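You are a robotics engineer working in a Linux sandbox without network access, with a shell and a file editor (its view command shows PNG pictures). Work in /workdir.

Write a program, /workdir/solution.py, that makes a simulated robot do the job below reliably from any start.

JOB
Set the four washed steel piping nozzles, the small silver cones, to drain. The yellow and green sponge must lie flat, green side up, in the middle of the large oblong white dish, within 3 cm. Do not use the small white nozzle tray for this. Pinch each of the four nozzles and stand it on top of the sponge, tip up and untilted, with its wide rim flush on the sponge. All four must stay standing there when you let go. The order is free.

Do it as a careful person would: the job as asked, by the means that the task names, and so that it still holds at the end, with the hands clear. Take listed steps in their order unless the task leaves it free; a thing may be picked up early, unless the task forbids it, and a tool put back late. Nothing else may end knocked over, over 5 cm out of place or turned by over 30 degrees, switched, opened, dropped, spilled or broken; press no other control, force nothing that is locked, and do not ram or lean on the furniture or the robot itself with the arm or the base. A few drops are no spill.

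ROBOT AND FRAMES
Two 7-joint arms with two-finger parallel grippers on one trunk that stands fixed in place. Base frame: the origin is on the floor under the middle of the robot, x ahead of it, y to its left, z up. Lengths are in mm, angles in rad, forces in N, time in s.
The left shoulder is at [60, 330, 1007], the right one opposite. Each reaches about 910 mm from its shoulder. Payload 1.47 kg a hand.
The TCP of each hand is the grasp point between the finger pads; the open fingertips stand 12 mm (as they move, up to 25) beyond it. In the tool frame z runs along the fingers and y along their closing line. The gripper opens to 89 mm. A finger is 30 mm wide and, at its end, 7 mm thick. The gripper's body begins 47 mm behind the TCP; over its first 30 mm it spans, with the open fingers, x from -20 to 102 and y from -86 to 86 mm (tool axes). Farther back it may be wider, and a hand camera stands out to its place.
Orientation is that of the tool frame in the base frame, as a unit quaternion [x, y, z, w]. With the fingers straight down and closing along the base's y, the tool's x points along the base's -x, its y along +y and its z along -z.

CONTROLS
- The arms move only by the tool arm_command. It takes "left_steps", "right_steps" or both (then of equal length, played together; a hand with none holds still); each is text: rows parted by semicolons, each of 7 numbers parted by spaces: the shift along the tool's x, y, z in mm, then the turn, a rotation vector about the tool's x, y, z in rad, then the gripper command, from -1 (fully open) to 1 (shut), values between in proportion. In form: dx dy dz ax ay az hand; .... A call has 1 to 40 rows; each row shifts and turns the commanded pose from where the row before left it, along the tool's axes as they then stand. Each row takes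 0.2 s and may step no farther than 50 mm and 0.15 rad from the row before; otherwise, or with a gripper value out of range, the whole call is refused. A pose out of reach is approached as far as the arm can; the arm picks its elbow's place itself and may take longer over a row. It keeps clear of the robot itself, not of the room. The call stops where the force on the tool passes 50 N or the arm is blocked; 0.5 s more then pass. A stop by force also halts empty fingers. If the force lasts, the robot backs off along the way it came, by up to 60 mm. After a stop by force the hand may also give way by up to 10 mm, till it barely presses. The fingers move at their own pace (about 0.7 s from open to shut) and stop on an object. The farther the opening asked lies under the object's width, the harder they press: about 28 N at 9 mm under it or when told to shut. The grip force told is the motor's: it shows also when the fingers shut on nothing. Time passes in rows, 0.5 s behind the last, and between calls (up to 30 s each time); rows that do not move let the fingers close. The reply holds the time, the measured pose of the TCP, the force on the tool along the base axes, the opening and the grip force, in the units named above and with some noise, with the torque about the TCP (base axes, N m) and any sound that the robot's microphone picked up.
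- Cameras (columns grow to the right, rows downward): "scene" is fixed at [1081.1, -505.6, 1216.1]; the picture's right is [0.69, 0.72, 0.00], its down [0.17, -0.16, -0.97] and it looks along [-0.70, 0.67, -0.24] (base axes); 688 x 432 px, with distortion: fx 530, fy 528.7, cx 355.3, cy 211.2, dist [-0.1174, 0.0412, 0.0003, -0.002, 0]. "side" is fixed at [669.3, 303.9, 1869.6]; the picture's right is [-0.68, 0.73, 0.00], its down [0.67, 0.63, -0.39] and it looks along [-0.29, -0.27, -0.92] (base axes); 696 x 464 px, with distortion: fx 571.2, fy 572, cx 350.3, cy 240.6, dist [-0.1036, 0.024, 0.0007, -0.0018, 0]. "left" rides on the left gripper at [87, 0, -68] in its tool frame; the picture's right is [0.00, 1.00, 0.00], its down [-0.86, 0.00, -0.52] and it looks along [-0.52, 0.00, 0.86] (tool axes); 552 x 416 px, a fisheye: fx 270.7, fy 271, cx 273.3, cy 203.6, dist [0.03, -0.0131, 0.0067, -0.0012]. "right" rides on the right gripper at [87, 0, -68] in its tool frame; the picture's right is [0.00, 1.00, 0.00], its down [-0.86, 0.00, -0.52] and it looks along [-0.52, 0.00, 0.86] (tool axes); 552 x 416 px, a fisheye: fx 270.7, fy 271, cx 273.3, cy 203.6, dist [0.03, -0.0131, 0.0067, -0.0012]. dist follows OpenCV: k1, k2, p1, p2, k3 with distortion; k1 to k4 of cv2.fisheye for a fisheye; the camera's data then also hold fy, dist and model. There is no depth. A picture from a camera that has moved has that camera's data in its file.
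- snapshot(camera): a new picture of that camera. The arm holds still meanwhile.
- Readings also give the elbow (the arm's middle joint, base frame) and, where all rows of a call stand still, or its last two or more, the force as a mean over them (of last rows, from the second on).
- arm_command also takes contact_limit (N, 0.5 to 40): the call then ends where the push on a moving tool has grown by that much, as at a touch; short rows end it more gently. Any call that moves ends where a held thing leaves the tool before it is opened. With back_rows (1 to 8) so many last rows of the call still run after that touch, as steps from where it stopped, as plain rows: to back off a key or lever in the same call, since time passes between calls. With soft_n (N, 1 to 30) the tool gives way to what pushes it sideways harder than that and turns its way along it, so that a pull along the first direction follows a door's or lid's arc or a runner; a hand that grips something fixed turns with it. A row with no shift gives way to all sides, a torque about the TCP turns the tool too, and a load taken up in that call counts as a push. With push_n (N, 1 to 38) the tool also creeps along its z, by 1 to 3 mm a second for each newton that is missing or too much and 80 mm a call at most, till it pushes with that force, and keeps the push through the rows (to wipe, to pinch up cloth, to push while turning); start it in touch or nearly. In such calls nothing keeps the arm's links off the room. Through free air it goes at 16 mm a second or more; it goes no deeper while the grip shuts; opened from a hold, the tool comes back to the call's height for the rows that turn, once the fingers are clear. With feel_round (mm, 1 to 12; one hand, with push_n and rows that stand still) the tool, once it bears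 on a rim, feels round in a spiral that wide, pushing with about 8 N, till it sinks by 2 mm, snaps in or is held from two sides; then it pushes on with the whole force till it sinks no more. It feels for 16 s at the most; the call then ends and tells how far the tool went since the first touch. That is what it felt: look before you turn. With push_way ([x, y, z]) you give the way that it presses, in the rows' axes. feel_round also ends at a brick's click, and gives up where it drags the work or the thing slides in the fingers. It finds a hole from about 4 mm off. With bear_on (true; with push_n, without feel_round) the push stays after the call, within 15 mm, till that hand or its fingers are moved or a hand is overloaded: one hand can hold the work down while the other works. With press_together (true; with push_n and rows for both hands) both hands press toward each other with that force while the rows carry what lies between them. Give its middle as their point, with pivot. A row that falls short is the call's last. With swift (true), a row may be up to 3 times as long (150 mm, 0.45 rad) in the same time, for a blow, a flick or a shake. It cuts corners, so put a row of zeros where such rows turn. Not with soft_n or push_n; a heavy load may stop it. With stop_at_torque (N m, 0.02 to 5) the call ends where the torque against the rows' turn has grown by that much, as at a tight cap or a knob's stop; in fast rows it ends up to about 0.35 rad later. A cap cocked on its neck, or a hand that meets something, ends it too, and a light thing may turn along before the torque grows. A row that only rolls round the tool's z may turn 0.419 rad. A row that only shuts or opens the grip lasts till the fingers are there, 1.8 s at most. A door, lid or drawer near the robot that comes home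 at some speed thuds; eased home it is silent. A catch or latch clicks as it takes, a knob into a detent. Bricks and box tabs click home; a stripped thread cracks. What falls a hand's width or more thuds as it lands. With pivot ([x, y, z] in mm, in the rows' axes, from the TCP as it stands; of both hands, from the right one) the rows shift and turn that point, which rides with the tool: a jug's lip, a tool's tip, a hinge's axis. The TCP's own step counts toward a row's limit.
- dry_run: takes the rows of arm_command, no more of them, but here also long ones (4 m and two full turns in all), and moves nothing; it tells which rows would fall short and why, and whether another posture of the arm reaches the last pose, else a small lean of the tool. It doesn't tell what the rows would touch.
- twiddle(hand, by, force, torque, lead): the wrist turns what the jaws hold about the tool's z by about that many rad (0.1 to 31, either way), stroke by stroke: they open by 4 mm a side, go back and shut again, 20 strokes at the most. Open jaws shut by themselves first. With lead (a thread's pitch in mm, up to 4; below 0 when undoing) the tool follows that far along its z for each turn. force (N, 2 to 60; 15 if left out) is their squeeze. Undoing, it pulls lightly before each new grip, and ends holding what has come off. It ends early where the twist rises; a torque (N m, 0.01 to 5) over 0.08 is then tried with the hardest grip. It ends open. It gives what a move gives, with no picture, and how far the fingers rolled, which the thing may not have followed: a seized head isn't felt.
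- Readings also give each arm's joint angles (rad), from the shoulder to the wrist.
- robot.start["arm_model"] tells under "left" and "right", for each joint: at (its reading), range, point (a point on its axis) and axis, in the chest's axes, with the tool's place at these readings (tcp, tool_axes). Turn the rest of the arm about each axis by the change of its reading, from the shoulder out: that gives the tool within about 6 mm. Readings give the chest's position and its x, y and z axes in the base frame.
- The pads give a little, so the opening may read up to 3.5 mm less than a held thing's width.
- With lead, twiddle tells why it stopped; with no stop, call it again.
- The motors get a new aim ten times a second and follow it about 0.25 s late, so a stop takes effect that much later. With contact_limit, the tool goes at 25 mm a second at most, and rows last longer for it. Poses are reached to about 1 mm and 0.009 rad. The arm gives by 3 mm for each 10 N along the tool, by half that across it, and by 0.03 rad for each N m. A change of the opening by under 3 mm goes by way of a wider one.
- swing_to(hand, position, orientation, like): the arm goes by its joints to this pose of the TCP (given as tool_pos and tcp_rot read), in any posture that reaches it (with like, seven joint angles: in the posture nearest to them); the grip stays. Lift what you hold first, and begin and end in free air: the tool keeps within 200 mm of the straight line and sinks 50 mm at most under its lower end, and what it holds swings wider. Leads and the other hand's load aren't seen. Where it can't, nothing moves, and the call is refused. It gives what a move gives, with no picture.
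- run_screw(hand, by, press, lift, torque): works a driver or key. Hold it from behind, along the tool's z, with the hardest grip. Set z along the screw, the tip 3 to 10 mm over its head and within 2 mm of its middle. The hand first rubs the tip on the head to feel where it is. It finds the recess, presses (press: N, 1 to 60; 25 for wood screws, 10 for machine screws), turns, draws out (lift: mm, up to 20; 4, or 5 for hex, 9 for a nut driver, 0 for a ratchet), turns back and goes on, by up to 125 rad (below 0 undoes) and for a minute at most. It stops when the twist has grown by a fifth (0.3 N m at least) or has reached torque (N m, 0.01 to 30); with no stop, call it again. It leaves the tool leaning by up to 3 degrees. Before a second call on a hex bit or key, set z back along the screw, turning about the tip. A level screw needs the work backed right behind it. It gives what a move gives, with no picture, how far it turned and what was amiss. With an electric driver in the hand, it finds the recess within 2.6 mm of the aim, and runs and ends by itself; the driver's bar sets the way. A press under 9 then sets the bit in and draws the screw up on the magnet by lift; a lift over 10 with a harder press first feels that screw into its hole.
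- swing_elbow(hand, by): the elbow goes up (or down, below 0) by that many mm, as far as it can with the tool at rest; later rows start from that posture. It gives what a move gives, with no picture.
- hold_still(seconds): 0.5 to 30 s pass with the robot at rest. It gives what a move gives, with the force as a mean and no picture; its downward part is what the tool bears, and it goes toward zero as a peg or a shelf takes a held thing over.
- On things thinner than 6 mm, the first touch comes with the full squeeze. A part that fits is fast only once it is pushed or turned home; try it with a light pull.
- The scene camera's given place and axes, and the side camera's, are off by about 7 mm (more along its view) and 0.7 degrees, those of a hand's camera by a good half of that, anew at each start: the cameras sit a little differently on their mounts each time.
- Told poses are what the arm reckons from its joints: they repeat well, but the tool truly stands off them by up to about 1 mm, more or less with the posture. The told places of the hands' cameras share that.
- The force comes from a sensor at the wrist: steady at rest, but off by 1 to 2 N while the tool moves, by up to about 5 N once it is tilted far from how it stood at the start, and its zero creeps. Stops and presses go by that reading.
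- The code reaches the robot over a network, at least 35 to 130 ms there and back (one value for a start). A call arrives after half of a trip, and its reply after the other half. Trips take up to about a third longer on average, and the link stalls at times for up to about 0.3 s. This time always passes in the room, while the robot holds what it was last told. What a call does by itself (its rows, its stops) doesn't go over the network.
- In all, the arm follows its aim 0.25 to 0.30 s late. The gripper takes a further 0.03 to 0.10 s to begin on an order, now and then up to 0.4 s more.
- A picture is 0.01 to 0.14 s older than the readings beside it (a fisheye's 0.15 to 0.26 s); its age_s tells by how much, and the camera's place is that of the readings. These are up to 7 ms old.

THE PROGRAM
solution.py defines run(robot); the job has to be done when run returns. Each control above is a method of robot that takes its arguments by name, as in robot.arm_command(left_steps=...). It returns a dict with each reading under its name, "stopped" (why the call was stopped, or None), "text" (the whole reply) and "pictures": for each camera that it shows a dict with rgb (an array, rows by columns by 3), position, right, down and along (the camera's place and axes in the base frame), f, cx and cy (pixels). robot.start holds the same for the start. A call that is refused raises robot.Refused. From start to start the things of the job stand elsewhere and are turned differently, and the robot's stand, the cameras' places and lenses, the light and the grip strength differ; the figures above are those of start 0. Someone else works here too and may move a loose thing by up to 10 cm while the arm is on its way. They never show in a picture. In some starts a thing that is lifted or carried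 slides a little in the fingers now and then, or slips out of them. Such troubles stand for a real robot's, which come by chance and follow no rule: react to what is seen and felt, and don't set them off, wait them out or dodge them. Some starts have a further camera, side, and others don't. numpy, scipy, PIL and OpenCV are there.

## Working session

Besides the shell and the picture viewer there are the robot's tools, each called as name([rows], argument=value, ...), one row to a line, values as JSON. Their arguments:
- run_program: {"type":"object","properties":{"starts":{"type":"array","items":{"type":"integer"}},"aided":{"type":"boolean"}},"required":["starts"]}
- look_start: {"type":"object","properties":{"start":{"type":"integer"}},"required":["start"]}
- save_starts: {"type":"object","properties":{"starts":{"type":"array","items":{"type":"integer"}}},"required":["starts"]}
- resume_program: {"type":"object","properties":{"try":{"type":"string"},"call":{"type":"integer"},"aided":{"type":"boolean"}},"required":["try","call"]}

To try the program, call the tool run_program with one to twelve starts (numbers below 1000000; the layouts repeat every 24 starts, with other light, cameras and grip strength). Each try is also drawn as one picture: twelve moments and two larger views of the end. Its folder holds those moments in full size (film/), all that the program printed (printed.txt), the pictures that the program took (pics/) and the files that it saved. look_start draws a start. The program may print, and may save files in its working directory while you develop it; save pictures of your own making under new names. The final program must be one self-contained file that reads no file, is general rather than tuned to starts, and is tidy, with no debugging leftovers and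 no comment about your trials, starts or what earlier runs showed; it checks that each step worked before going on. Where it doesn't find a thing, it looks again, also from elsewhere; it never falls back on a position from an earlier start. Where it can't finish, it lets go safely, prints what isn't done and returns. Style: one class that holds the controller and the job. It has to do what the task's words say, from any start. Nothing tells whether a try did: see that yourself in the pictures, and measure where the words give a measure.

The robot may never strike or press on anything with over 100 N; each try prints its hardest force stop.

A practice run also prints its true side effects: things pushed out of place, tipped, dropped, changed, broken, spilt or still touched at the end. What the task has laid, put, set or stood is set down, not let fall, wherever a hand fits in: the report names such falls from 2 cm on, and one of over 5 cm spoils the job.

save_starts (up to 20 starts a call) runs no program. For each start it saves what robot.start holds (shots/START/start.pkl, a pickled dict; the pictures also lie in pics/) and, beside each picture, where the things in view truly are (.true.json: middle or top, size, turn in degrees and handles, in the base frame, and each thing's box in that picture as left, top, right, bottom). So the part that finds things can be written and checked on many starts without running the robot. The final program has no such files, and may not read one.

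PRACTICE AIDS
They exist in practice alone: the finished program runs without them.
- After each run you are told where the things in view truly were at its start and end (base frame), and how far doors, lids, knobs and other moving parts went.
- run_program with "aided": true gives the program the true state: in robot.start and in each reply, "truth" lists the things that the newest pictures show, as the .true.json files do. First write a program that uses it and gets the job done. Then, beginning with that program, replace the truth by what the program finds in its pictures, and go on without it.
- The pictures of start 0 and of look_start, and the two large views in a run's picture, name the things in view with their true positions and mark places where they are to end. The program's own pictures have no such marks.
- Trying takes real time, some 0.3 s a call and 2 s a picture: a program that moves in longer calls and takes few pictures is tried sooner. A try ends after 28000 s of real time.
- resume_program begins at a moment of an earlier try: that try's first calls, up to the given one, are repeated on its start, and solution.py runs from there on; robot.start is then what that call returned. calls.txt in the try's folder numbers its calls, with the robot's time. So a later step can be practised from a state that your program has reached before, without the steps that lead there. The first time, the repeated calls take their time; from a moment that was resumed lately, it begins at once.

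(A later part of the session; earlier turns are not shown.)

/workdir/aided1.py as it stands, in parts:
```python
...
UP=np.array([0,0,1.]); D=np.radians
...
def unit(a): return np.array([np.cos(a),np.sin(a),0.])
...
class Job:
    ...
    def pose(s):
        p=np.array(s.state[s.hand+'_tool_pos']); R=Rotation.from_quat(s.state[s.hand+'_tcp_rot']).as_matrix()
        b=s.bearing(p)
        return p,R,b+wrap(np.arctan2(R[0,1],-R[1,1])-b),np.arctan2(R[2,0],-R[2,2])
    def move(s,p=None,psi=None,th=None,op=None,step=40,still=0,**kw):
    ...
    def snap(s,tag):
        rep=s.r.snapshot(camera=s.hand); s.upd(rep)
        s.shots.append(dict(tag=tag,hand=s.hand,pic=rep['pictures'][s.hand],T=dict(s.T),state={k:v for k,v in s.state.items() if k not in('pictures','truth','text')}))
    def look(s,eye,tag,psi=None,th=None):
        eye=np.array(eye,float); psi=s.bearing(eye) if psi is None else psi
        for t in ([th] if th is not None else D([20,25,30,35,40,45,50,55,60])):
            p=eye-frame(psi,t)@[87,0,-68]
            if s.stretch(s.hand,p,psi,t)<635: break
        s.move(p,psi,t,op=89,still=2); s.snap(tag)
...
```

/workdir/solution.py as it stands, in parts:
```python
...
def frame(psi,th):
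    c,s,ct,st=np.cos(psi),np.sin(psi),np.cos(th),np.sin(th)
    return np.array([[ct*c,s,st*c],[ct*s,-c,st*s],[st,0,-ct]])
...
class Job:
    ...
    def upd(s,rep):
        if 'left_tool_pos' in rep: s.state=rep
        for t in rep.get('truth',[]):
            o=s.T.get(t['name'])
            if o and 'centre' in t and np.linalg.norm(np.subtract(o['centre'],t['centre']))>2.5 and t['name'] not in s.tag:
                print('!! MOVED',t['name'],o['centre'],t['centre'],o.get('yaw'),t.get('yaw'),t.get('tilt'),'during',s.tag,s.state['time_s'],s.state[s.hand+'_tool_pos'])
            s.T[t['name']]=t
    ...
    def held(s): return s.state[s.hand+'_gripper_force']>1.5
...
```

```bash
cd /workdir; for s in 0 1 6 20; do echo == $s; grep -v "^   " runs/005_start$s/log.txt | cut -c1-200; done; grep "round nozzle" runs/005_start0/log.txt | cut -c1-280; grep -E "hovern|leaf nozzle" runs/005_start1/log.txt | head -16| cut -c1-280
```

```text
== 0
plans {'left': (np.float64(0.3490658503988659), np.float64(-0.7853981633974483), np.float64(5.427973973702365)), 'right': (np.float64(0.4363323129985824), np.float64(-0.7853981633974483), np.float64(6
sponge plan [ 15.          52.74471055 311.        ]
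fluted nozzle plan [ 20.         -45.         310.94644577]
leaf nozzle plan [ 25.         -45.         310.94644577]
round nozzle plan [ 15.         -45.         310.94644577]
!! LOST {'name': 'round nozzle', 'centre': [677.0, -34.0, 922.0], 'size': [22.0, 21.0, 34.0], 'yaw': -131.0, 'tilt': 98, 'foot_top_z': [907.0, 938.0]}
star nozzle plan [ 15.         -45.         310.94644577]
END [('star nozzle', [678.0, 17.0, 963.0], 0), ('round nozzle', [676.0, -33.0, 920.0], 103), ('leaf nozzle', [730.0, 2.0, 963.0], 0), ('fluted nozzle', [706.0, -16.0, 963.0], 0)]
== 1
plans {'left': (np.float64(0.8726646259971648), np.float64(-0.7853981633974483), np.float64(6.3529984772593595)), 'right': (np.float64(0.6108652381980153), np.float64(-0.7853981633974483), np.float64(
sponge plan [ 30.          35.83765295 364.        ]
fluted nozzle plan [ 35.         -45.           3.17983012]
leaf nozzle plan [ 40.         -45.           3.17983012]
!! LOST {'name': 'leaf nozzle', 'centre': [698.0, -189.0, 931.0], 'size': [22.0, 21.0, 34.0], 'yaw': 146.0, 'tilt': 0, 'foot_top_z': [914.0, 948.0]}
leaf nozzle plan [ 40.         -45.           3.17983012]
!! MOVED round nozzle [715.0, -205.0, 931.0] [720.0, -209.0, 931.0] 135.0 127.0 0 during leaf nozzle 118.7 [689.0, -181.6, 969.8]
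!! LOST {'name': 'leaf nozzle', 'centre': [704.0, -195.0, 931.0], 'size': [22.0, 21.0, 34.0], 'yaw': 144.0, 'tilt': 0, 'foot_top_z': [914.0, 948.0]}
leaf nozzle plan [ 40.         -45.           3.17983012]
!! MOVED star nozzle [736.0, -226.0, 931.0] [738.0, -228.0, 931.0] 135.0 135.0 0 during leaf nozzle 132.6 [695.8, -185.9, 969.2]
!! MOVED round nozzle [721.0, -209.0, 931.0] [724.0, -212.0, 931.0] 127.0 122.0 0 during leaf nozzle 132.6 [695.8, -185.9, 969.2]
!! LOST {'name': 'leaf nozzle', 'centre': [706.0, -199.0, 931.0], 'size': [22.0, 21.0, 34.0], 'yaw': 153.0, 'tilt': 0, 'foot_top_z': [914.0, 948.0]}
leaf nozzle plan [ 40.         -45.           3.17983012]
!! LOST {'name': 'leaf nozzle', 'centre': [709.0, -202.0, 931.0], 'size': [22.0, 21.0, 34.0], 'yaw': 160.0, 'tilt': 0, 'foot_top_z': [914.0, 948.0]}
leaf nozzle plan [ 40.         -45.           3.17983012]
!! LOST {'name': 'leaf nozzle', 'centre': [710.0, -200.0, 931.0], 'size': [22.0, 21.0, 34.0], 'yaw': 156.0, 'tilt': 0, 'foot_top_z': [914.0, 948.0]}
leaf nozzle plan [ 40.         -45.           3.17983012]
!! MOVED round nozzle [728.0, -213.0, 931.0] [730.0, -211.0, 931.0] 121.0 118.0 0 during leaf nozzle 174.5 [701.6, -191.5, 972.2]
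!! LOST {'name': 'leaf nozzle', 'centre': [714.0, -196.0, 931.0], 'size': [22.0, 21.0, 34.0], 'yaw': 133.0, 'tilt': 0, 'foot_top_z': [914.0, 948.0]}
leaf nozzle plan [ 40.         -45.           3.17983012]
!! LOST {'name': 'leaf nozzle', 'centre': [715.0, -199.0, 931.0], 'size': [22.0, 21.0, 34.0], 'yaw': 131.0, 'tilt': 0, 'foot_top_z': [914.0, 948.0]}
leaf nozzle plan [ 40.         -45.           3.17983012]
!! LOST {'name': 'leaf nozzle', 'centre': [716.0, -201.0, 931.0], 'size': [22.0, 21.0, 34.0], 'yaw': 130.0, 'tilt': 0, 'foot_top_z': [914.0, 948.0]}
END [('star nozzle', [741.0, -230.0, 931.0], 0), ('round nozzle', [735.0, -210.0, 931.0], 0), ('leaf nozzle', [716.0, -201.0, 931.0], 0), ('fluted nozzle', [723.0, 84.0, 963.0], 0)]
== 6
plans {'left': (np.float64(0.6108652381980153), np.float64(-0.7853981633974483), np.float64(-0.6632251157578453)), 'right': None} TUMBLER {'name': 'tumbler', 'centre': [917.0, 84.0, 956.0], 'size': [8
sponge plan [ 20.         255.02712423 -38.        ]
fluted nozzle plan [ 30.         -45.         -37.76307797]
leaf nozzle plan [ 30.         -45.         -37.25528945]
!! LOST {'name': 'leaf nozzle', 'centre': [646.0, -136.0, 931.0], 'size': [22.0, 21.0, 34.0], 'yaw': 135.0, 'tilt': 0, 'foot_top_z': [914.0, 948.0]}
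leaf nozzle plan [ 30.         -45.         -37.25528945]
!! LOST {'name': 'leaf nozzle', 'centre': [639.0, -135.0, 931.0], 'size': [22.0, 21.0, 34.0], 'yaw': 134.0, 'tilt': 0, 'foot_top_z': [914.0, 948.0]}
leaf nozzle plan [ 30.         -45.         -37.25528945]
round nozzle plan [ 30.         -45.         -37.25528945]
!! MOVED fluted nozzle [815.0, 191.0, 963.0] [811.0, 191.0, 963.0] 141.0 145.0 1 during round nozzle 149.1 [754.7, 200.1, 988.0]
star nozzle plan [ 35.         -45.         -37.25528945]
END [('star nozzle', [779.0, 217.0, 963.0], 0), ('round nozzle', [762.0, 194.0, 963.0], 0), ('leaf nozzle', [795.0, 166.0, 963.0], 0), ('fluted nozzle', [811.0, 191.0, 963.0], 0)]
== 20
plans {'left': (np.float64(0.8726646259971648), np.float64(-0.7853981633974483), np.float64(-1.0297442586766545)), 'right': (np.float64(0.6981317007977318), np.float64(-0.7853981633974483), np.float64
sponge plan [40.         -5.71059314 31.        ]
fluted nozzle plan [ 45.         -45.          30.85420451]
leaf nozzle plan [ 45.         -45.          30.85420451]
!! MOVED leaf nozzle [621.0, -37.0, 931.0] [606.0, -10.0, 931.0] 135.0 135.0 0 during hovern 99.8 [610.7, -25.9, 994.7]
leaf nozzle plan [ 45.         -45.          30.85420451]
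round nozzle plan [ 35.         -45.          30.85420451]
star nozzle plan [ 35.         -45.          30.85420451]
!! MOVED round nozzle [795.0, -16.0, 965.0] [797.0, -18.0, 965.0] -149.0 -150.0 1 during star nozzle 175.6 [773.3, 2.3, 987.3]
END [('star nozzle', [782.0, 7.0, 965.0], 1), ('round nozzle', [796.0, -17.0, 965.0], 1), ('leaf nozzle', [821.0, 32.0, 965.0], 1), ('fluted nozzle', [834.0, 6.0, 965.0], 1)]
round nozzle plan [ 15.         -45.         310.94644577]
   round nozzle 102.7 [534.  -92.9 959.2] err [0.1 0.  0.3] 0.003 F [0.2, -0.1, -0.1] op 11.2 14.8 [0.782, 0.379, -0.066, 1.649, 0.051, 0.855, -0.089]  [([535.0, -94.0, 931.0], 1)]
   round nozzle 105.8 [ 532.2  -92.7 1054. ] err [-1.   0.5 -1.2] 0.002 F [0.0, -0.3, -0.4] op 11.2 15.2 [0.773, 0.335, -0.058, 1.438, 0.037, 1.108, -0.075]  [([534.0, -94.0, 1026.0], 1)]
   round nozzle 108.3 [ 675.2   18.8 1054.8] err [-0.7 -1.3 -0.4] 0.006 F [-0.3, -0.2, -0.1] op 5.3 0.1 [0.504, 0.613, -0.122, 1.016, 0.192, 1.285, -0.482] stopped in row 10 (left hand): the held thing left the tool; the commanded pose is now the [([672.0, -32.0, 929.0], 75)]
!! LOST {'name': 'round nozzle', 'centre': [677.0, -34.0, 922.0], 'size': [22.0, 21.0, 34.0], 'yaw': -131.0, 'tilt': 98, 'foot_top_z': [907.0, 938.0]}
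END [('star nozzle', [678.0, 17.0, 963.0], 0), ('round nozzle', [676.0, -33.0, 920.0], 103), ('leaf nozzle', [730.0, 2.0, 963.0], 0), ('fluted nozzle', [706.0, -16.0, 963.0], 0)]
   hovern 73.6 [ 664.4 -155.3  997. ] err [ 0.2 -0.1  0.2] 0.004 F [-0.5, -0.1, 0.2] op 33.4 0.1 [1.079, 0.478, -0.777, 1.621, -0.288, 0.942, 1.33]  []
   hovern 76.2 [ 664.  -155.1  957. ] err [-0.2  0.1  0.2] 0.006 F [-0.6, 0.3, 0.3] op 33.4 0.2 [1.075, 0.511, -0.766, 1.696, -0.295, 0.841, 1.379]  []
leaf nozzle plan [ 40.         -45.           3.17983012]
   hovern 99.4 [ 683.7 -175.1  995.3] err [-0.1 -0.3 -0.4] 0.008 F [-0.6, 0.1, 0.1] op 33.4 0.1 [1.002, 0.489, -0.714, 1.623, -0.426, 0.897, 1.412]  []
   hovern 101.8 [ 684.3 -174.8  955.7] err [ 0.5  0.  -0. ] 0.006 F [-0.6, 0.1, 0.4] op 33.4 0.0 [0.986, 0.527, -0.702, 1.679, -0.426, 0.808, 1.449]  []
   leaf nozzle 103.5 [ 684.  -175.   956.5] err [-0.3 -0.2  0.8] 0.001 F [-0.7, 0.3, 0.8] op 12.2 23.4 [0.988, 0.527, -0.702, 1.681, -0.428, 0.808, 1.449]  [([693.0, -185.0, 931.0], 0)]
   leaf nozzle 104.8 [ 683.6 -175.   970.9] err [ -0.2  -0.2 -80.8] 0.008 F [-0.7, 0.5, -0.4] op 5.3 0.1 [0.988, 0.508, -0.702, 1.663, -0.429, 0.84, 1.431] stopped in row 4 (right hand): the held thing left the tool; the commanded pose is now the [([698.0, -189.0, 931.0], 0)]
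!! LOST {'name': 'leaf nozzle', 'centre': [698.0, -189.0, 931.0], 'size': [22.0, 21.0, 34.0], 'yaw': 146.0, 'tilt': 0, 'foot_top_z': [914.0, 948.0]}
leaf nozzle plan [ 40.         -45.           3.17983012]
   hovern 113.2 [ 688.7 -179.9  994.9] err [-0.1 -0.1 -0.8] 0.008 F [-0.7, 0.1, 0.0] op 33.8 0.1 [0.941, 0.482, -0.656, 1.609, -0.447, 0.899, 1.407]  []
   hovern 115.7 [ 689.5 -179.6  956.2] err [0.7 0.2 0.5] 0.005 F [-0.8, 0.2, 0.1] op 33.8 0.0 [0.941, 0.524, -0.656, 1.67, -0.469, 0.808, 1.471]  []
   leaf nozzle 117.4 [ 689.7 -179.6  956.7] err [0.2 0.  0.5] 0.004 F [-0.6, 0.0, 2.8] op 12.2 23.3 [0.942, 0.524, -0.658, 1.669, -0.471, 0.808, 1.473]  [([699.0, -189.0, 931.0], 0)]
!! MOVED round nozzle [715.0, -205.0, 931.0] [720.0, -209.0, 931.0] 135.0 127.0 0 during leaf nozzle 118.7 [689.0, -181.6, 969.8]
   leaf nozzle 118.7 [ 689.  -181.6  969.8] err [  0.2  -1.8 -81.9] 0.007 F [-1.0, 0.0, 1.1] op 6.8 0.1 [0.939, 0.501, -0.656, 1.66, -0.466, 0.831, 1.454] stopped in row 4 (right hand): the held thing left the tool; the commanded pose is now the [([704.0, -195.0, 931.0], 0)]
!! LOST {'name': 'leaf nozzle', 'centre': [704.0, -195.0, 931.0], 'size': [22.0, 21.0, 34.0], 'yaw': 144.0, 'tilt': 0, 'foot_top_z': [914.0, 948.0]}
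leaf nozzle plan [ 40.         -45.           3.17983012]
```

```bash
cd /workdir; grep "leaf nozzle" runs/005_start6/log.txt | cut -c1-90,140-290 | head -14; sed '/^def run(robot)/,$d' aided1.py > lib1.py; cat > tail1.py <<'E'
def run(robot):
    import sys,io
    old=sys.stdout; sys.stdout=buf=io.StringIO()
    j=Job(robot)
    try: exp(j)
    finally:
        sys.stdout=old; open('log.txt','w').write(buf.getvalue()); pickle.dump(j.shots,open('shots.pkl','wb'))
E
cat lib1.py tail1.py > solution.py; cat >> solution.py <<'E'
def exp(s):
    s.hand='left'; s.move([300,470,1250]); s.hand='right'
    s.look(np.array(s.T['nozzle tray']['centre'])+UP*175,'tray',D(-45))
    for n in ['leaf nozzle','round nozzle','star nozzle','fluted nozzle']:
        s.tag=n
        for hgt in [28,24,20,16,12,9,6,3]:
            if hgt<16 and n[0] in 'sf': continue
            P=np.array([*s.T[n]['centre'][:2],914+hgt+25.])
            if hgt==28: s.move(P+UP*30,D(-45),0,op=30)
            s.move(P,D(-45),0,op=30,step=8)
            w=21-hgt*0.42
            s.move(op=w-4,still=2); a=(s.state['right_opening'],s.state['right_gripper_force'],s.state['right_ft_force'][2])
            s.move(op=0,still=2); b=(s.state['right_opening'],s.state['right_gripper_force'],s.state['right_ft_force'][2])
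            print('RES',n,round(s.pose()[0][2]-939,1),a,b,s.T[n]['centre'],s.T[n]['tilt'])
            s.move(op=30,still=1)
        s.move(P+UP*50,step=15)
    c=np.array(s.T['nozzle tray']['centre'])
    s.move(c+unit(D(45))*-30+UP*50,D(45),D(-10),op=89,still=2); s.snap('side')
E
```

```text
leaf nozzle plan [ 30.         -45.         -37.25528945]
   leaf nozzle 83.4 [ 639.4 -130.1  957.6] err [-0.4  0.   1.3] 0.004 F [1.0, -0.5, -1.1] .663, -0.456]  [([647.0, -137.0, 931.0], 1)]
   leaf nozzle 85.5 [ 639.7 -129.9 1003.2] err [  0.1   0.7 -50.5] 0.006 F [1.1, -0.4, -1., 0.773, -0.412] stopped in row 8 (left hand): the held thing left the tool; the commanded pose is now the  [([646.0, -136.0, 931.0], 0)]
!! LOST {'name': 'leaf nozzle', 'centre': [646.0, -136.0, 931.0], 'size': [22.0, 21.0, 34., 948.0]}
leaf nozzle plan [ 30.         -45.         -37.25528945]
   leaf nozzle 96.4 [ 639.7 -129.3  957.7] err [0.2 0.4 0.4] 0.003 F [1.2, -0.4, -1.1] op 5, -0.447]  [([646.0, -136.0, 931.0], 1)]
   leaf nozzle 99.1 [ 639.9 -129.8 1029.4] err [  0.3  -0.2 -24.3] 0.003 F [1.4, -0.6, -1., 0.841, -0.386] stopped in row 11 (left hand): the held thing left the tool; the commanded pose is now the [([639.0, -135.0, 931.0], 0)]
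!! LOST {'name': 'leaf nozzle', 'centre': [639.0, -135.0, 931.0], 'size': [22.0, 21.0, 34., 948.0]}
leaf nozzle plan [ 30.         -45.         -37.25528945]
   leaf nozzle 110.4 [ 632.2 -128.5  957.7] err [-0.1  0.   0.2] 0.001 F [0.8, -0.3, -1.4] 0.649, -0.449]  [([639.0, -135.0, 931.0], 1)]
   leaf nozzle 113.4 [ 632.5 -127.9 1053.6] err [-0.1  0.7 -0.1] 0.004 F [1.0, -0.3, -1.4], 0.874, -0.363]  [([639.0, -135.0, 1027.0], 1)]
   leaf nozzle 117.2 [ 789.   173.6 1053.4] err [-0.5 -0.  -0.3] 0.002 F [1.1, -0.3, -1.3], 1.065, -0.771]  [([797.0, 167.0, 1026.0], 1)]
   leaf nozzle 119.1 [ 789.7  173.2 1005. ] err [ 0.2 -0.4  0.3] 0.002 F [1.0, -0.2, -1.3]0.942, -0.829]  [([797.0, 167.0, 978.0], 1)]
   leaf nozzle 122.8 [789.8 173.1 988.7] err [ 0.3 -0.5  5. ] 0.007 F [1.0, -0.6, 0.5] op 904, -0.836] stopped in row 15 (left hand): the force on the tool changed by as much as was asked; the  [([797.0, 167.0, 962.0], 1)]
```

run_program(starts=[12], aided=true)

```text
start 12: the program ran to its end; ended at 141 s after 109 calls; force stops 0; side effects: none; picture: runs/006_start12/film.png
truly, at the start (base frame, mm): sponge middle [371.0, 179.0, 926.0]; coaster tray top [557.0, 247.0, 914.0], turned 145.0 degrees; star nozzle middle [556.0, -115.0, 931.0], turned 135.0 degrees; round nozzle middle [535.0, -94.0, 931.0], turned 135.0 degrees; leaf nozzle middle [514.0, -73.0, 931.0], turned 135.0 degrees; fluted nozzle middle [493.0, -52.0, 931.0], turned 135.0 degrees; nozzle tray middle [525.0, -83.0, 920.0], turned 135.0 degrees; white dish middle [557.0, 247.0, 920.0], turned 145.0 degrees
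truly, at the end (base frame, mm): sponge middle [371.0, 179.0, 926.0]; coaster tray top [557.0, 247.0, 914.0], turned 145.0 degrees; star nozzle middle [556.0, -113.0, 931.0], turned 135.0 degrees; round nozzle middle [534.0, -94.0, 931.0], turned 135.0 degrees; leaf nozzle middle [514.0, -71.0, 931.0], turned 135.0 degrees; fluted nozzle middle [493.0, -51.0, 931.0], turned 135.0 degrees; nozzle tray middle [525.0, -82.0, 920.0], turned 135.0 degrees; top kitchen unit drawer middle [612.0, 132.0, 788.0], slid to 0.0 (shut 0.0, open 475.0); white dish middle [557.0, 247.0, 920.0], turned 145.0 degrees; tumbler middle [785.0, 148.0, 956.0], turned 135.0 degrees; second kitchen unit drawer middle [612.0, 132.0, 643.0], slid to 0.0 (shut 0.0, open 475.0)
truly, parts that move: top kitchen unit drawer slides from 0 (shut) to 475 (open) mm: 0 at the start, 0 to 0 on the way, 0 at the end; second kitchen unit drawer slides from 0 (shut) to 475 (open) mm: 0 at the start, 0 to 0 on the way, 0 at the end
```

```bash
cd /workdir; grep -E "RES|!!" runs/006_start12/log.txt | cut -c1-200
```

```text
RES leaf nozzle 27.5 (9.1, 13.9, -0.1) (9.1, 23.5, 0.1) [515.0, -73.0, 931.0] 1
RES leaf nozzle 24.1 (10.8, 13.0, 0.2) (10.8, 22.8, 0.1) [514.0, -73.0, 931.0] 0
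RES leaf nozzle 19.6 (12.3, 11.6, 0.0) (12.3, 23.7, 0.1) [514.0, -73.0, 931.0] 0
RES leaf nozzle 16.6 (13.7, 11.1, 0.6) (13.7, 24.2, 0.0) [514.0, -72.0, 931.0] 0
RES leaf nozzle 11.3 (15.6, 11.5, 0.1) (15.6, 23.9, 0.1) [514.0, -72.0, 931.0] 0
RES leaf nozzle 9.2 (16.3, 9.7, 0.1) (16.3, 23.6, -0.1) [514.0, -72.0, 931.0] 0
RES leaf nozzle 6.1 (18.1, 9.4, 0.1) (18.1, 23.7, 0.2) [514.0, -72.0, 931.0] 1
RES leaf nozzle 3.3 (19.2, 9.3, 0.1) (19.2, 23.9, 0.2) [514.0, -72.0, 931.0] 1
RES round nozzle 28.4 (6.8, 4.6, 0.3) (6.8, 4.9, 0.3) [535.0, -94.0, 931.0] 0
RES round nozzle 24.2 (8.7, 16.3, 0.1) (8.7, 16.8, 0.0) [535.0, -94.0, 931.0] 0
RES round nozzle 20.0 (10.8, 6.9, -0.2) (10.8, 23.9, -0.3) [535.0, -94.0, 931.0] 0
RES round nozzle 16.4 (12.3, 8.3, 0.1) (12.3, 23.0, 0.0) [535.0, -94.0, 931.0] 1
RES round nozzle 12.3 (14.4, 7.0, 0.0) (14.4, 24.2, 0.1) [534.0, -94.0, 931.0] 0
RES round nozzle 8.3 (16.3, 9.9, -0.3) (16.3, 23.8, -0.2) [534.0, -94.0, 931.0] 0
RES round nozzle 5.9 (17.7, 8.8, 0.0) (17.7, 23.9, -0.1) [534.0, -94.0, 931.0] 1
RES round nozzle 2.6 (18.8, 9.2, 0.1) (18.8, 24.1, -0.1) [534.0, -94.0, 931.0] 0
RES star nozzle 28.1 (10.1, 15.4, -0.1) (10.1, 23.9, 0.0) [557.0, -114.0, 931.0] 1
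RES star nozzle 24.1 (11.2, 11.8, 0.0) (11.2, 20.5, 0.0) [557.0, -113.0, 931.0] 0
RES star nozzle 20.1 (12.7, 13.1, -0.2) (12.7, 23.7, -0.1) [556.0, -114.0, 931.0] 0
RES star nozzle 15.7 (14.4, 14.0, 0.0) (14.4, 23.6, -0.1) [556.0, -113.0, 931.0] 1
RES fluted nozzle 27.6 (11.2, 21.4, 0.1) (11.2, 21.2, 0.1) [492.0, -51.0, 931.0] 1
RES fluted nozzle 24.6 (12.3, 18.6, -0.2) (12.3, 18.6, -0.2) [493.0, -51.0, 931.0] 0
RES fluted nozzle 19.6 (14.1, 14.8, 1.4) (14.1, 15.1, 1.7) [493.0, -51.0, 931.0] 0
RES fluted nozzle 16.4 (14.8, 13.2, -0.1) (14.8, 23.8, 0.1) [493.0, -51.0, 931.0] 0
```

```bash
cd /workdir; cat lib1.py tail1.py > solution.py; cat >> solution.py <<'E'
def exp(s):
    s.hand='left'; s.move([300,470,1250]); s.hand='right'
    s.look(np.array(s.T['nozzle tray']['centre'])+UP*175,'tray',D(-45))
    for n in ['leaf nozzle','round nozzle']:
        s.tag=n; home=np.array([*s.T[n]['centre'][:2],914.])
        for th,hgt,sh,sq in [(0,8,0,6),(0,8,0,20),(0,8,0,3),(0,18,0,3),(0,18,0,20),(15,8,0,6),(15,18,0,6),(30,11,0,3),(30,11,0,6),(30,11,0,20),(30,18,0,6),(40,13,0,3),(40,13,0,6),(40,13,0,20),(40,20,0,6),(40,20,4,6)]:
            if s.T[n]['tilt']>10: break
            off=UP*hgt-frame(D(-45),D(th))@[-sh,0,25]
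            P=np.array([*s.T[n]['centre'][:2],914.])+off
            s.move(P+UP*30,D(-45),D(th),op=30)
            s.move(P,D(-45),D(th),op=30,step=8)
            w=20.4-hgt*0.44
            def st(): return '%.1f/%.0f'%(s.state['right_opening'],s.state['right_gripper_force'])+' rel %s t%d |'%(np.round(frame(D(-45),0).T@(s.T[n]['centre']-UP*17+off-s.pose()[0])).astype(int),s.T[n]['tilt'])
            s.move(op=max(0,w-sq),still=2); a=[st()]
            s.move(P+UP*10,step=5); a.append(st())
            g=1-2*s.opening/89
            for k in range(2):
                s.upd(s.r.arm_command(right_steps=';'.join(['0 8 0 0 0 0 %f;0 -8 0 0 0 0 %f'%(g,g)]*10))); a.append(st())
            print('RES',n,th,hgt,sh,sq,*a)
            s.move(home+off+UP*0.5 if s.held() else s.pose()[0],step=4)
            s.move(op=30,still=1); s.move(P+UP*30,step=15)
E
```

```text
(no output)
```

run_program(starts=[12,20], aided=true)

```text
start 12: the program ran to its end; ended at 584 s after 291 calls; force stops 0; side effects: none; picture: runs/007_start12/film.png
truly, at the start (base frame, mm): sponge middle [371.0, 179.0, 926.0]; coaster tray top [557.0, 247.0, 914.0], turned 145.0 degrees; star nozzle middle [556.0, -115.0, 931.0], turned 135.0 degrees; round nozzle middle [535.0, -94.0, 931.0], turned 135.0 degrees; leaf nozzle middle [514.0, -73.0, 931.0], turned 135.0 degrees; fluted nozzle middle [493.0, -52.0, 931.0], turned 135.0 degrees; nozzle tray middle [525.0, -83.0, 920.0], turned 135.0 degrees; white dish middle [557.0, 247.0, 920.0], turned 145.0 degrees
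truly, at the end (base frame, mm): sponge middle [371.0, 179.0, 926.0]; coaster tray top [557.0, 247.0, 914.0], turned 145.0 degrees; star nozzle middle [558.0, -115.0, 931.0], turned 135.0 degrees; round nozzle middle [536.0, -95.0, 931.0], turned 143.0 degrees; leaf nozzle middle [512.0, -71.0, 931.0], turned 128.0 degrees; fluted nozzle middle [491.0, -50.0, 931.0], turned 134.0 degrees; nozzle tray middle [526.0, -83.0, 920.0], turned 135.0 degrees; top kitchen unit drawer middle [612.0, 132.0, 788.0], slid to 0.0 (shut 0.0, open 475.0); white dish middle [557.0, 247.0, 920.0], turned 145.0 degrees; tumbler middle [785.0, 148.0, 956.0], turned 135.0 degrees; second kitchen unit drawer middle [612.0, 132.0, 643.0], slid to 0.0 (shut 0.0, open 475.0)
truly, parts that move: top kitchen unit drawer slides from 0 (shut) to 475 (open) mm: 0 at the start, 0 to 0 on the way, 0 at the end; second kitchen unit drawer slides from 0 (shut) to 475 (open) mm: 0 at the start, 0 to 0 on the way, 0 at the end

start 20: the program ran to its end; ended at 571 s after 291 calls; force stops 0; side effects: none; picture: runs/007_start20/film.png
truly, at the start (base frame, mm): sponge middle [458.0, 28.0, 926.0]; coaster tray top [808.0, 6.0, 916.0], turned -59.0 degrees; star nozzle middle [663.0, -79.0, 931.0], turned 135.0 degrees; round nozzle middle [642.0, -58.0, 931.0], turned 135.0 degrees; leaf nozzle middle [621.0, -37.0, 931.0], turned 135.0 degrees; fluted nozzle middle [600.0, -16.0, 931.0], turned 135.0 degrees; nozzle tray middle [631.0, -47.0, 920.0], turned 135.0 degrees
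truly, at the end (base frame, mm): sponge middle [458.0, 28.0, 926.0]; coaster tray top [808.0, 6.0, 916.0], turned -59.0 degrees; star nozzle middle [658.0, -93.0, 931.0], turned 116.0 degrees; round nozzle middle [650.0, -60.0, 931.0], turned 77.0 degrees; leaf nozzle middle [606.0, -36.0, 931.0], turned 128.0 degrees; fluted nozzle middle [594.0, -18.0, 931.0], turned 127.0 degrees; nozzle tray middle [623.0, -54.0, 920.0], turned 128.0 degrees; white dish middle [808.0, 6.0, 922.0], turned -59.0 degrees; top kitchen unit drawer middle [577.0, 26.0, 788.0], slid to 0.0 (shut 0.0, open 475.0); tumbler middle [892.0, 185.0, 956.0], turned 135.0 degrees; second kitchen unit drawer middle [577.0, 26.0, 643.0], slid to 0.0 (shut 0.0, open 475.0); plug middle [1027.0, -6.0, 926.0], turned -45.0 degrees
truly, parts that move: top kitchen unit drawer slides from 0 (shut) to 475 (open) mm: 0 at the start, 0 to 0 on the way, 0 at the end; second kitchen unit drawer slides from 0 (shut) to 475 (open) mm: 0 at the start, 0 to 0 on the way, 0 at the end
```

```bash
cd /workdir; grep -hE "RES|!!" runs/007_start*/log.txt | cut -c1-200
```

```text
RES leaf nozzle 0 8 0 6 17.3/24 rel [-1  0 -1] t1 | 17.3/24 rel [-1  0 -1] t1 | 17.3/24 rel [-1  0  0] t1 | 17.3/24 rel [-1  0 -1] t1 |
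RES leaf nozzle 0 8 0 20 16.7/24 rel [-1  0  1] t0 | 16.7/24 rel [-1  0  0] t0 | 16.7/24 rel [-1  0  0] t0 | 16.7/24 rel [-1  0  0] t0 |
RES leaf nozzle 0 8 0 3 17.3/11 rel [ 1  0 -1] t1 | 17.3/12 rel [0 0 0] t1 | 17.3/11 rel [ 1 -1 -1] t1 | 17.3/12 rel [1 0 0] t1 |
RES leaf nozzle 0 18 0 3 13.1/12 rel [0 0 0] t0 | 13.1/12 rel [0 0 0] t0 | 13.1/12 rel [0 0 0] t0 | 13.1/12 rel [-1  0 -1] t0 |
RES leaf nozzle 0 18 0 20 13.1/24 rel [0 0 0] t1 | 13.1/24 rel [ 0 -1  0] t1 | 13.1/24 rel [0 0 0] t1 | 13.1/24 rel [ 0  0 -1] t1 |
RES leaf nozzle 15 8 0 6 17.3/24 rel [0 1 0] t1 | 17.3/24 rel [ 1  0 -1] t1 | 17.3/24 rel [1 0 0] t1 | 17.3/24 rel [0 0 0] t1 |
RES leaf nozzle 15 18 0 6 13.7/14 rel [ 0  0 -1] t0 | 13.7/14 rel [ 0 -1 -1] t0 | 13.7/14 rel [ 0  0 -1] t0 | 13.7/14 rel [ 0  0 -1] t0 |
RES leaf nozzle 30 11 0 3 16.3/11 rel [ 1  0 -1] t0 | 16.3/12 rel [ 1  0 -1] t0 | 16.3/12 rel [ 1  0 -1] t0 | 16.3/12 rel [ 1  0 -1] t0 |
RES leaf nozzle 30 11 0 6 16.3/24 rel [ 1  0 -1] t0 | 16.3/24 rel [1 0 0] t0 | 16.3/24 rel [0 0 0] t0 | 16.3/24 rel [ 1  0 -1] t0 |
RES leaf nozzle 30 11 0 20 16.0/24 rel [1 0 0] t0 | 16.0/24 rel [0 0 0] t1 | 16.0/24 rel [1 0 0] t1 | 16.0/24 rel [0 0 0] t1 |
RES leaf nozzle 30 18 0 6 13.7/15 rel [0 0 0] t0 | 13.7/14 rel [0 0 0] t0 | 13.7/15 rel [0 0 0] t1 | 13.7/15 rel [0 0 0] t0 |
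RES leaf nozzle 40 13 0 3 15.6/12 rel [0 0 1] t1 | 15.6/11 rel [0 0 1] t0 | 15.6/12 rel [0 0 1] t0 | 15.6/11 rel [0 0 1] t0 |
RES leaf nozzle 40 13 0 6 15.6/24 rel [0 0 0] t0 | 15.6/24 rel [0 0 0] t0 | 15.6/24 rel [1 0 0] t0 | 15.6/24 rel [ 0  0 -1] t0 |
RES leaf nozzle 40 13 0 20 15.2/24 rel [0 0 0] t0 | 15.2/24 rel [0 0 0] t0 | 15.2/24 rel [0 1 1] t1 | 15.2/24 rel [1 0 0] t0 |
RES leaf nozzle 40 20 0 6 12.7/24 rel [ 0  1 -1] t0 | 12.7/24 rel [1 0 0] t0 | 12.7/24 rel [ 0  0 -1] t0 | 12.7/24 rel [ 1 -1  0] t0 |
RES leaf nozzle 40 20 4 6 12.3/15 rel [0 0 0] t0 | 12.3/15 rel [ 0 -1  0] t1 | 12.3/16 rel [ 0 -1  0] t1 | 12.3/15 rel [0 0 0] t1 |
RES round nozzle 0 8 0 6 17.3/17 rel [ 0  0 -1] t0 | 17.3/17 rel [ 0  0 -1] t0 | 17.3/18 rel [ 0  0 -1] t1 | 17.3/18 rel [ 0  0 -1] t1 |
RES round nozzle 0 8 0 20 16.0/24 rel [1 0 0] t0 | 16.0/24 rel [1 0 0] t1 | 16.0/24 rel [1 0 0] t1 | 16.0/24 rel [1 0 0] t1 |
RES round nozzle 0 8 0 3 16.7/9 rel [1 0 0] t1 | 16.7/9 rel [0 0 0] t1 | 16.7/9 rel [ 0  0 -1] t1 | 16.7/9 rel [ 0  0 -1] t1 |
RES round nozzle 0 18 0 3 11.6/7 rel [0 0 0] t0 | 11.6/6 rel [0 0 0] t1 | 11.6/7 rel [1 0 0] t0 | 11.6/6 rel [ 1 -1  0] t0 |
RES round nozzle 0 18 0 20 12.0/24 rel [-1  0  0] t1 | 12.0/24 rel [-1  0  0] t1 | 12.0/23 rel [ 0 -1 -1] t1 | 12.0/24 rel [ 0  0 -1] t1 |
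RES round nozzle 15 8 0 6 16.7/17 rel [ 0  0 -1] t0 | 16.7/17 rel [ 0  0 -1] t0 | 16.7/17 rel [0 0 0] t0 | 16.7/17 rel [ 0  0 -1] t0 |
RES round nozzle 15 18 0 6 11.6/14 rel [0 0 1] t1 | 11.6/14 rel [0 0 0] t0 | 11.6/14 rel [0 0 1] t0 | 11.6/14 rel [0 0 0] t0 |
RES round nozzle 30 11 0 3 15.2/7 rel [1 0 0] t0 | 15.2/7 rel [ 0 -1  0] t0 | 15.2/7 rel [0 0 1] t0 | 15.2/7 rel [1 0 0] t0 |
RES round nozzle 30 11 0 6 15.2/17 rel [1 0 0] t1 | 15.2/18 rel [1 0 0] t0 | 15.2/16 rel [1 0 0] t0 | 15.2/18 rel [ 1  0 -1] t0 |
RES round nozzle 30 11 0 20 15.6/24 rel [0 0 0] t0 | 15.6/23 rel [ 1 -1  0] t0 | 15.2/24 rel [1 0 0] t0 | 15.2/24 rel [ 0  0 -1] t0 |
RES round nozzle 30 18 0 6 11.6/16 rel [1 0 1] t1 | 11.6/15 rel [0 0 1] t0 | 11.6/16 rel [0 0 0] t0 | 11.6/16 rel [0 0 0] t0 |
!! MOVED leaf nozzle [514.0, -73.0, 931.0] [512.0, -75.0, 931.0] 131.0 130.0 0 during round nozzle 504.5 [523.5, -82.1, 955.7]
RES round nozzle 40 13 0 3 14.8/9 rel [1 0 0] t0 | 14.8/9 rel [1 0 0] t0 | 14.8/9 rel [0 0 0] t0 | 14.8/9 rel [1 0 0] t0 |
RES round nozzle 40 13 0 6 15.2/18 rel [-2  0  0] t0 | 15.2/18 rel [-2  0  1] t0 | 15.2/18 rel [-2  0  0] t0 | 15.2/18 rel [-2  0  0] t0 |
RES round nozzle 40 13 0 20 14.4/24 rel [ 0 -1  0] t0 | 14.4/24 rel [0 0 0] t0 | 14.4/24 rel [0 0 0] t0 | 14.4/24 rel [0 0 0] t0 |
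RES round nozzle 40 20 0 6 10.1/15 rel [1 0 1] t0 | 10.1/15 rel [1 0 1] t0 | 10.1/15 rel [2 0 1] t0 | 10.1/15 rel [2 0 1] t0 |
RES round nozzle 40 20 4 6 10.4/14 rel [0 0 0] t0 | 10.4/14 rel [0 0 1] t1 | 10.4/14 rel [1 0 1] t1 | 10.4/14 rel [0 0 0] t1 |
RES leaf nozzle 0 8 0 6 17.3/22 rel [0 0 0] t1 | 17.3/22 rel [ 0  1 -1] t1 | 17.3/22 rel [-1  0 -1] t1 | 17.3/22 rel [ 0  0 -1] t0 |
RES leaf nozzle 0 8 0 20 16.9/22 rel [0 0 1] t1 | 16.9/22 rel [ 0 -1  0] t1 | 16.9/21 rel [-1  0  1] t1 | 16.9/22 rel [-1 -1  1] t1 |
RES leaf nozzle 0 8 0 3 17.3/11 rel [ 0  0 -1] t0 | 17.3/12 rel [-2  0 -1] t0 | 17.3/11 rel [-1  1 -1] t0 | 17.3/11 rel [-1  1  0] t0 |
RES leaf nozzle 0 18 0 3 13.3/12 rel [-1  0  0] t0 | 13.3/12 rel [ 0  0 -1] t1 | 13.3/12 rel [0 0 0] t1 | 13.3/12 rel [1 0 0] t1 |
RES leaf nozzle 0 18 0 20 13.0/22 rel [0 0 0] t1 | 13.0/22 rel [0 0 0] t1 | 13.0/22 rel [1 0 0] t1 | 13.0/22 rel [ 1 -1  0] t1 |
RES leaf nozzle 15 8 0 6 17.6/22 rel [ 1  0 -1] t1 | 17.6/22 rel [ 0  0 -1] t1 | 17.6/22 rel [ 0  1 -1] t1 | 17.6/22 rel [ 1  0 -1] t1 |
RES leaf nozzle 15 18 0 6 13.3/22 rel [0 0 0] t1 | 13.3/22 rel [1 0 0] t0 | 13.3/22 rel [0 0 0] t1 | 13.3/22 rel [ 1 -1  0] t1 |
RES leaf nozzle 30 11 0 3 16.6/11 rel [ 0 -1  0] t0 | 16.6/10 rel [1 0 0] t0 | 16.6/10 rel [0 0 0] t0 | 16.6/11 rel [ 0  0 -1] t0 |
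RES leaf nozzle 30 11 0 6 15.8/14 rel [0 0 0] t0 | 15.8/13 rel [0 0 0] t0 | 15.8/14 rel [ 0 -1  0] t1 | 15.8/13 rel [0 0 0] t1 |
RES leaf nozzle 30 11 0 20 16.6/22 rel [0 0 0] t1 | 16.6/22 rel [0 0 0] t0 | 16.6/22 rel [ 1 -1  0] t0 | 16.6/22 rel [ 1 -1 -1] t0 |
RES leaf nozzle 30 18 0 6 13.3/22 rel [0 0 0] t0 | 13.3/22 rel [0 0 1] t0 | 13.3/22 rel [0 0 1] t0 | 13.3/22 rel [0 0 0] t0 |
RES leaf nozzle 40 13 0 3 15.5/11 rel [0 0 0] t0 | 15.5/11 rel [0 0 0] t0 | 15.5/11 rel [0 0 0] t0 | 15.5/10 rel [0 0 0] t0 |
RES leaf nozzle 40 13 0 6 16.6/16 rel [-1  0 -1] t0 | 16.6/17 rel [-1  0 -1] t1 | 16.6/16 rel [-1  0 -1] t1 | 16.6/16 rel [-1 -1 -1] t1 |
RES leaf nozzle 40 13 0 20 15.8/22 rel [ 0  0 -1] t0 | 15.8/22 rel [ 0  0 -1] t0 | 15.8/22 rel [ 0  1 -1] t0 | 15.8/22 rel [ 0  0 -1] t0 |
RES leaf nozzle 40 20 0 6 11.9/22 rel [0 0 1] t0 | 11.9/22 rel [0 0 1] t0 | 11.9/22 rel [1 0 1] t0 | 11.9/22 rel [1 0 1] t0 |
RES leaf nozzle 40 20 4 6 13.0/13 rel [-1  0  0] t0 | 13.0/13 rel [0 0 0] t1 | 13.0/13 rel [ 0 -1  0] t1 | 13.0/13 rel [0 0 0] t1 |
RES round nozzle 0 8 0 6 16.9/22 rel [ 0  0 -1] t0 | 16.9/22 rel [ 0  0 -1] t0 | 16.9/22 rel [ 0  0 -1] t0 | 16.9/22 rel [ 0  0 -1] t0 |
RES round nozzle 0 8 0 20 15.8/22 rel [ 1 -1  1] t1 | 15.8/22 rel [1 0 0] t1 | 15.8/22 rel [1 0 0] t0 | 15.8/22 rel [ 1 -1  0] t0 |
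RES round nozzle 0 8 0 3 15.8/6 rel [0 0 0] t0 | 15.8/6 rel [0 0 1] t0 | 15.8/6 rel [0 0 0] t0 | 15.8/7 rel [0 0 0] t0 |
RES round nozzle 0 18 0 3 11.9/9 rel [-1  0  0] t0 | 11.9/9 rel [ 0 -1  0] t0 | 11.9/9 rel [ 0  0 -1] t0 | 11.9/9 rel [ 0  0 -1] t0 |
RES round nozzle 0 18 0 20 11.5/22 rel [0 0 0] t0 | 11.5/22 rel [0 0 0] t0 | 11.5/21 rel [1 0 0] t0 | 11.5/22 rel [0 0 0] t0 |
RES round nozzle 15 8 0 6 16.6/17 rel [0 0 0] t1 | 16.6/18 rel [0 0 0] t1 | 16.6/17 rel [0 0 0] t1 | 16.6/18 rel [0 0 0] t1 |
RES round nozzle 15 18 0 6 11.9/18 rel [ 0  0 -1] t1 | 11.9/18 rel [ 1  0 -1] t1 | 11.9/18 rel [0 0 0] t1 | 11.9/17 rel [ 1  1 -1] t1 |
RES round nozzle 30 11 0 3 15.8/10 rel [ 0  0 -1] t0 | 15.8/11 rel [ 0  0 -1] t0 | 15.8/11 rel [ 0  0 -1] t0 | 15.8/10 rel [ 0  0 -1] t0 |
RES round nozzle 30 11 0 6 15.1/16 rel [0 0 0] t0 | 15.1/16 rel [0 0 1] t0 | 15.1/16 rel [0 0 0] t0 | 15.1/16 rel [0 0 1] t0 |
RES round nozzle 30 11 0 20 15.1/22 rel [1 0 1] t1 | 15.1/22 rel [0 0 1] t1 | 14.8/22 rel [0 0 0] t1 | 14.8/22 rel [0 0 0] t1 |
RES round nozzle 30 18 0 6 11.9/15 rel [1 0 0] t1 | 11.9/15 rel [ 1 -1 -1] t1 | 11.9/14 rel [1 0 0] t1 | 11.9/14 rel [ 1  0 -1] t1 |
RES round nozzle 40 13 0 3 14.4/6 rel [1 0 0] t0 | 13.0/4 rel [2 0 1] t0 | 13.0/5 rel [2 0 1] t0 | 13.0/4 rel [2 0 1] t0 |
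!! MOVED star nozzle [664.0, -79.0, 931.0] [667.0, -79.0, 931.0] 135.0 133.0 0 during round nozzle 512.1 [632.6, -47.2, 955.0]
RES round nozzle 40 13 0 6 13.0/12 rel [ 3 -1  1] t0 | 9.4/0 rel [7 0 9] t0 | 9.4/0 rel [10  2  9] t1 | 9.4/0 rel [11  2  8] t0 |
!! MOVED star nozzle [668.0, -80.0, 931.0] [670.0, -82.0, 931.0] 132.0 131.0 0 during round nozzle 523.3 [638.9, -55.3, 948.4]
!! MOVED star nozzle [670.0, -82.0, 931.0] [678.0, -91.0, 931.0] 131.0 126.0 0 during round nozzle 524.9 [638.7, -57.7, 953.5]
!! MOVED leaf nozzle [620.0, -37.0, 931.0] [626.0, -44.0, 931.0] 135.0 134.0 0 during round nozzle 524.9 [638.7, -57.7, 953.5]
!! MOVED fluted nozzle [600.0, -14.0, 931.0] [607.0, -21.0, 931.0] 134.0 133.0 0 during round nozzle 524.9 [638.7, -57.7, 953.5]
!! MOVED nozzle tray [634.0, -47.0, 920.0] [641.0, -55.0, 920.0] 136.0 134.0 0 during round nozzle 524.9 [638.7, -57.7, 953.5]
RES round nozzle 40 13 0 20 11.5/22 rel [4 0 2] t0 | 0.0/16 rel [14  0  7] t0 | 0.0/16 rel [14  0  7] t1 | 0.0/16 rel [15  0  7] t0 |
!! MOVED star nozzle [677.0, -91.0, 931.0] [670.0, -82.0, 931.0] 126.0 125.0 0 during round nozzle 531.8 [631.2, -46.3, 947.3]
!! MOVED leaf nozzle [625.0, -43.0, 931.0] [614.0, -30.0, 931.0] 134.0 134.0 0 during round nozzle 531.8 [631.2, -46.3, 947.3]
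!! MOVED fluted nozzle [607.0, -21.0, 931.0] [600.0, -13.0, 931.0] 133.0 133.0 0 during round nozzle 531.8 [631.2, -46.3, 947.3]
!! MOVED nozzle tray [641.0, -55.0, 920.0] [633.0, -46.0, 920.0] 134.0 134.0 0 during round nozzle 531.8 [631.2, -46.3, 947.3]
!! MOVED star nozzle [670.0, -82.0, 931.0] [666.0, -86.0, 931.0] 125.0 125.0 0 during round nozzle 532.9 [631.0, -46.1, 947.0]
!! MOVED leaf nozzle [614.0, -30.0, 931.0] [610.0, -34.0, 931.0] 134.0 134.0 0 during round nozzle 532.9 [631.0, -46.1, 947.0]
!! MOVED fluted nozzle [600.0, -13.0, 931.0] [597.0, -17.0, 931.0] 133.0 133.0 0 during round nozzle 532.9 [631.0, -46.1, 947.0]
!! MOVED nozzle tray [633.0, -46.0, 920.0] [630.0, -50.0, 920.0] 134.0 134.0 0 during round nozzle 532.9 [631.0, -46.1, 947.0]
!! MOVED star nozzle [667.0, -87.0, 931.0] [663.0, -93.0, 931.0] 123.0 121.0 0 during round nozzle 544.0 [636.2, -64.4, 961.8]
!! MOVED leaf nozzle [611.0, -35.0, 931.0] [608.0, -40.0, 931.0] 133.0 131.0 0 during round nozzle 544.0 [636.2, -64.4, 961.8]
!! MOVED fluted nozzle [598.0, -18.0, 931.0] [595.0, -22.0, 931.0] 133.0 131.0 0 during round nozzle 544.0 [636.2, -64.4, 961.8]
!! MOVED nozzle tray [631.0, -51.0, 920.0] [627.0, -57.0, 920.0] 134.0 132.0 0 during round nozzle 544.0 [636.2, -64.4, 961.8]
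RES round nozzle 40 20 0 6 10.1/12 rel [0 0 1] t0 | 6.1/1 rel [1 0 9] t0 | 6.1/1 rel [2 0 8] t0 | 6.1/1 rel [ 2 -1  8] t0 |
!! MOVED star nozzle [663.0, -96.0, 931.0] [660.0, -103.0, 931.0] 119.0 116.0 0 during round nozzle 562.0 [639.4, -68.3, 963.8]
!! MOVED leaf nozzle [608.0, -42.0, 931.0] [607.0, -47.0, 931.0] 131.0 128.0 0 during round nozzle 562.0 [639.4, -68.3, 963.8]
!! MOVED fluted nozzle [596.0, -24.0, 931.0] [596.0, -29.0, 931.0] 130.0 128.0 0 during round nozzle 562.0 [639.4, -68.3, 963.8]
!! MOVED nozzle tray [627.0, -59.0, 920.0] [625.0, -66.0, 920.0] 131.0 128.0 0 during round nozzle 562.0 [639.4, -68.3, 963.8]
!! MOVED star nozzle [660.0, -103.0, 931.0] [657.0, -109.0, 931.0] 116.0 115.0 0 during round nozzle 566.6 [640.0, -69.5, 964.1]
!! MOVED leaf nozzle [607.0, -47.0, 931.0] [606.0, -52.0, 931.0] 128.0 127.0 0 during round nozzle 566.6 [640.0, -69.5, 964.1]
!! MOVED fluted nozzle [596.0, -29.0, 931.0] [594.0, -34.0, 931.0] 128.0 126.0 0 during round nozzle 566.6 [640.0, -69.5, 964.1]
!! MOVED nozzle tray [625.0, -66.0, 920.0] [623.0, -72.0, 920.0] 128.0 127.0 0 during round nozzle 566.6 [640.0, -69.5, 964.1]
RES round nozzle 40 20 4 6 10.4/13 rel [ 1 -1  1] t0 | 8.3/0 rel [1 0 8] t0 | 6.5/3 rel [2 0 8] t0 | 6.1/3 rel [1 0 8] t0 |
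!! MOVED star nozzle [657.0, -109.0, 931.0] [655.0, -95.0, 931.0] 115.0 115.0 0 during round nozzle 568.4 [632.4, -46.9, 957.6]
!! MOVED leaf nozzle [606.0, -52.0, 931.0] [604.0, -38.0, 931.0] 127.0 127.0 0 during round nozzle 568.4 [632.4, -46.9, 957.6]
!! MOVED fluted nozzle [594.0, -34.0, 931.0] [592.0, -19.0, 931.0] 126.0 126.0 0 during round nozzle 568.4 [632.4, -46.9, 957.6]
!! MOVED nozzle tray [623.0, -72.0, 920.0] [621.0, -57.0, 920.0] 127.0 127.0 0 during round nozzle 568.4 [632.4, -46.9, 957.6]
!! MOVED star nozzle [655.0, -95.0, 931.0] [658.0, -93.0, 931.0] 115.0 116.0 0 during round nozzle 569.4 [632.6, -47.3, 955.9]
!! MOVED leaf nozzle [604.0, -38.0, 931.0] [606.0, -36.0, 931.0] 127.0 128.0 0 during round nozzle 569.4 [632.6, -47.3, 955.9]
!! MOVED nozzle tray [621.0, -57.0, 920.0] [623.0, -54.0, 920.0] 127.0 128.0 0 during round nozzle 569.4 [632.6, -47.3, 955.9]
```

```bash
cd /workdir; cat lib1.py tail1.py > solution.py; cat >> solution.py <<'E'
def exp(s):
    s.hand='left'; s.move([300,470,1250]); s.hand='right'
    s.look(np.array(s.T['nozzle tray']['centre'])+UP*175,'tray',D(-45))
    for n in ['leaf nozzle','round nozzle']:
        s.tag=n; home=np.array([*s.T[n]['centre'][:2],914.])
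        for th,hgt,sh,sq in [(15,11,0,3),(15,11,0,20),(15,19,0,3),(15,19,0,20),(30,15,0,3),(30,15,0,20),(40,17,0,3),(40,17,0,20),(40,20,4,3),(40,20,4,20)]:
            if s.T[n]['tilt']>10: break
            off=UP*hgt-frame(D(-45),D(th))@[-sh,0,25]
            P=np.array([*s.T[n]['centre'][:2],914.])+off
            s.move(P+UP*30,D(-45),D(th),op=30)
            P=np.array([*s.T[n]['centre'][:2],914.])+off
            s.move(P+UP*30,D(-45),D(th),op=30)
            s.move(P,D(-45),D(th),op=30,step=8)
            w=20.4-hgt*0.44
            def st(): return '%.1f/%.0f'%(s.state['right_opening'],s.state['right_gripper_force'])+' %d,%d t%d |'%(*np.round(frame(D(-45),0).T@(s.T[n]['centre']-UP*17+off-s.pose()[0]))[[0,2]],s.T[n]['tilt'])
            s.move(op=max(0,w-sq),still=2); a=[st()]
            s.move(P+UP*10,step=5); a.append(st())
            ok=lambda: s.held() and s.state['right_opening']>3
            if ok(): s.move(P+UP*40,step=10); a.append(st())
            g=1-2*s.opening/89
            if ok(): s.upd(s.r.arm_command(right_steps=';'.join(['0 15 0 0 0 0 %f;0 -15 0 0 0 0 %f'%(g,g)]*8))); a.append(st())
            print('RES',n[:5],th,hgt,sh,sq,*a,'' if ok() else 'LOST')
            if ok(): s.move(home+off+UP*2,step=6)
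            s.move(op=30,still=1); s.move(s.pose()[0]+UP*30,step=15)
E
```

```text
(no output)
```

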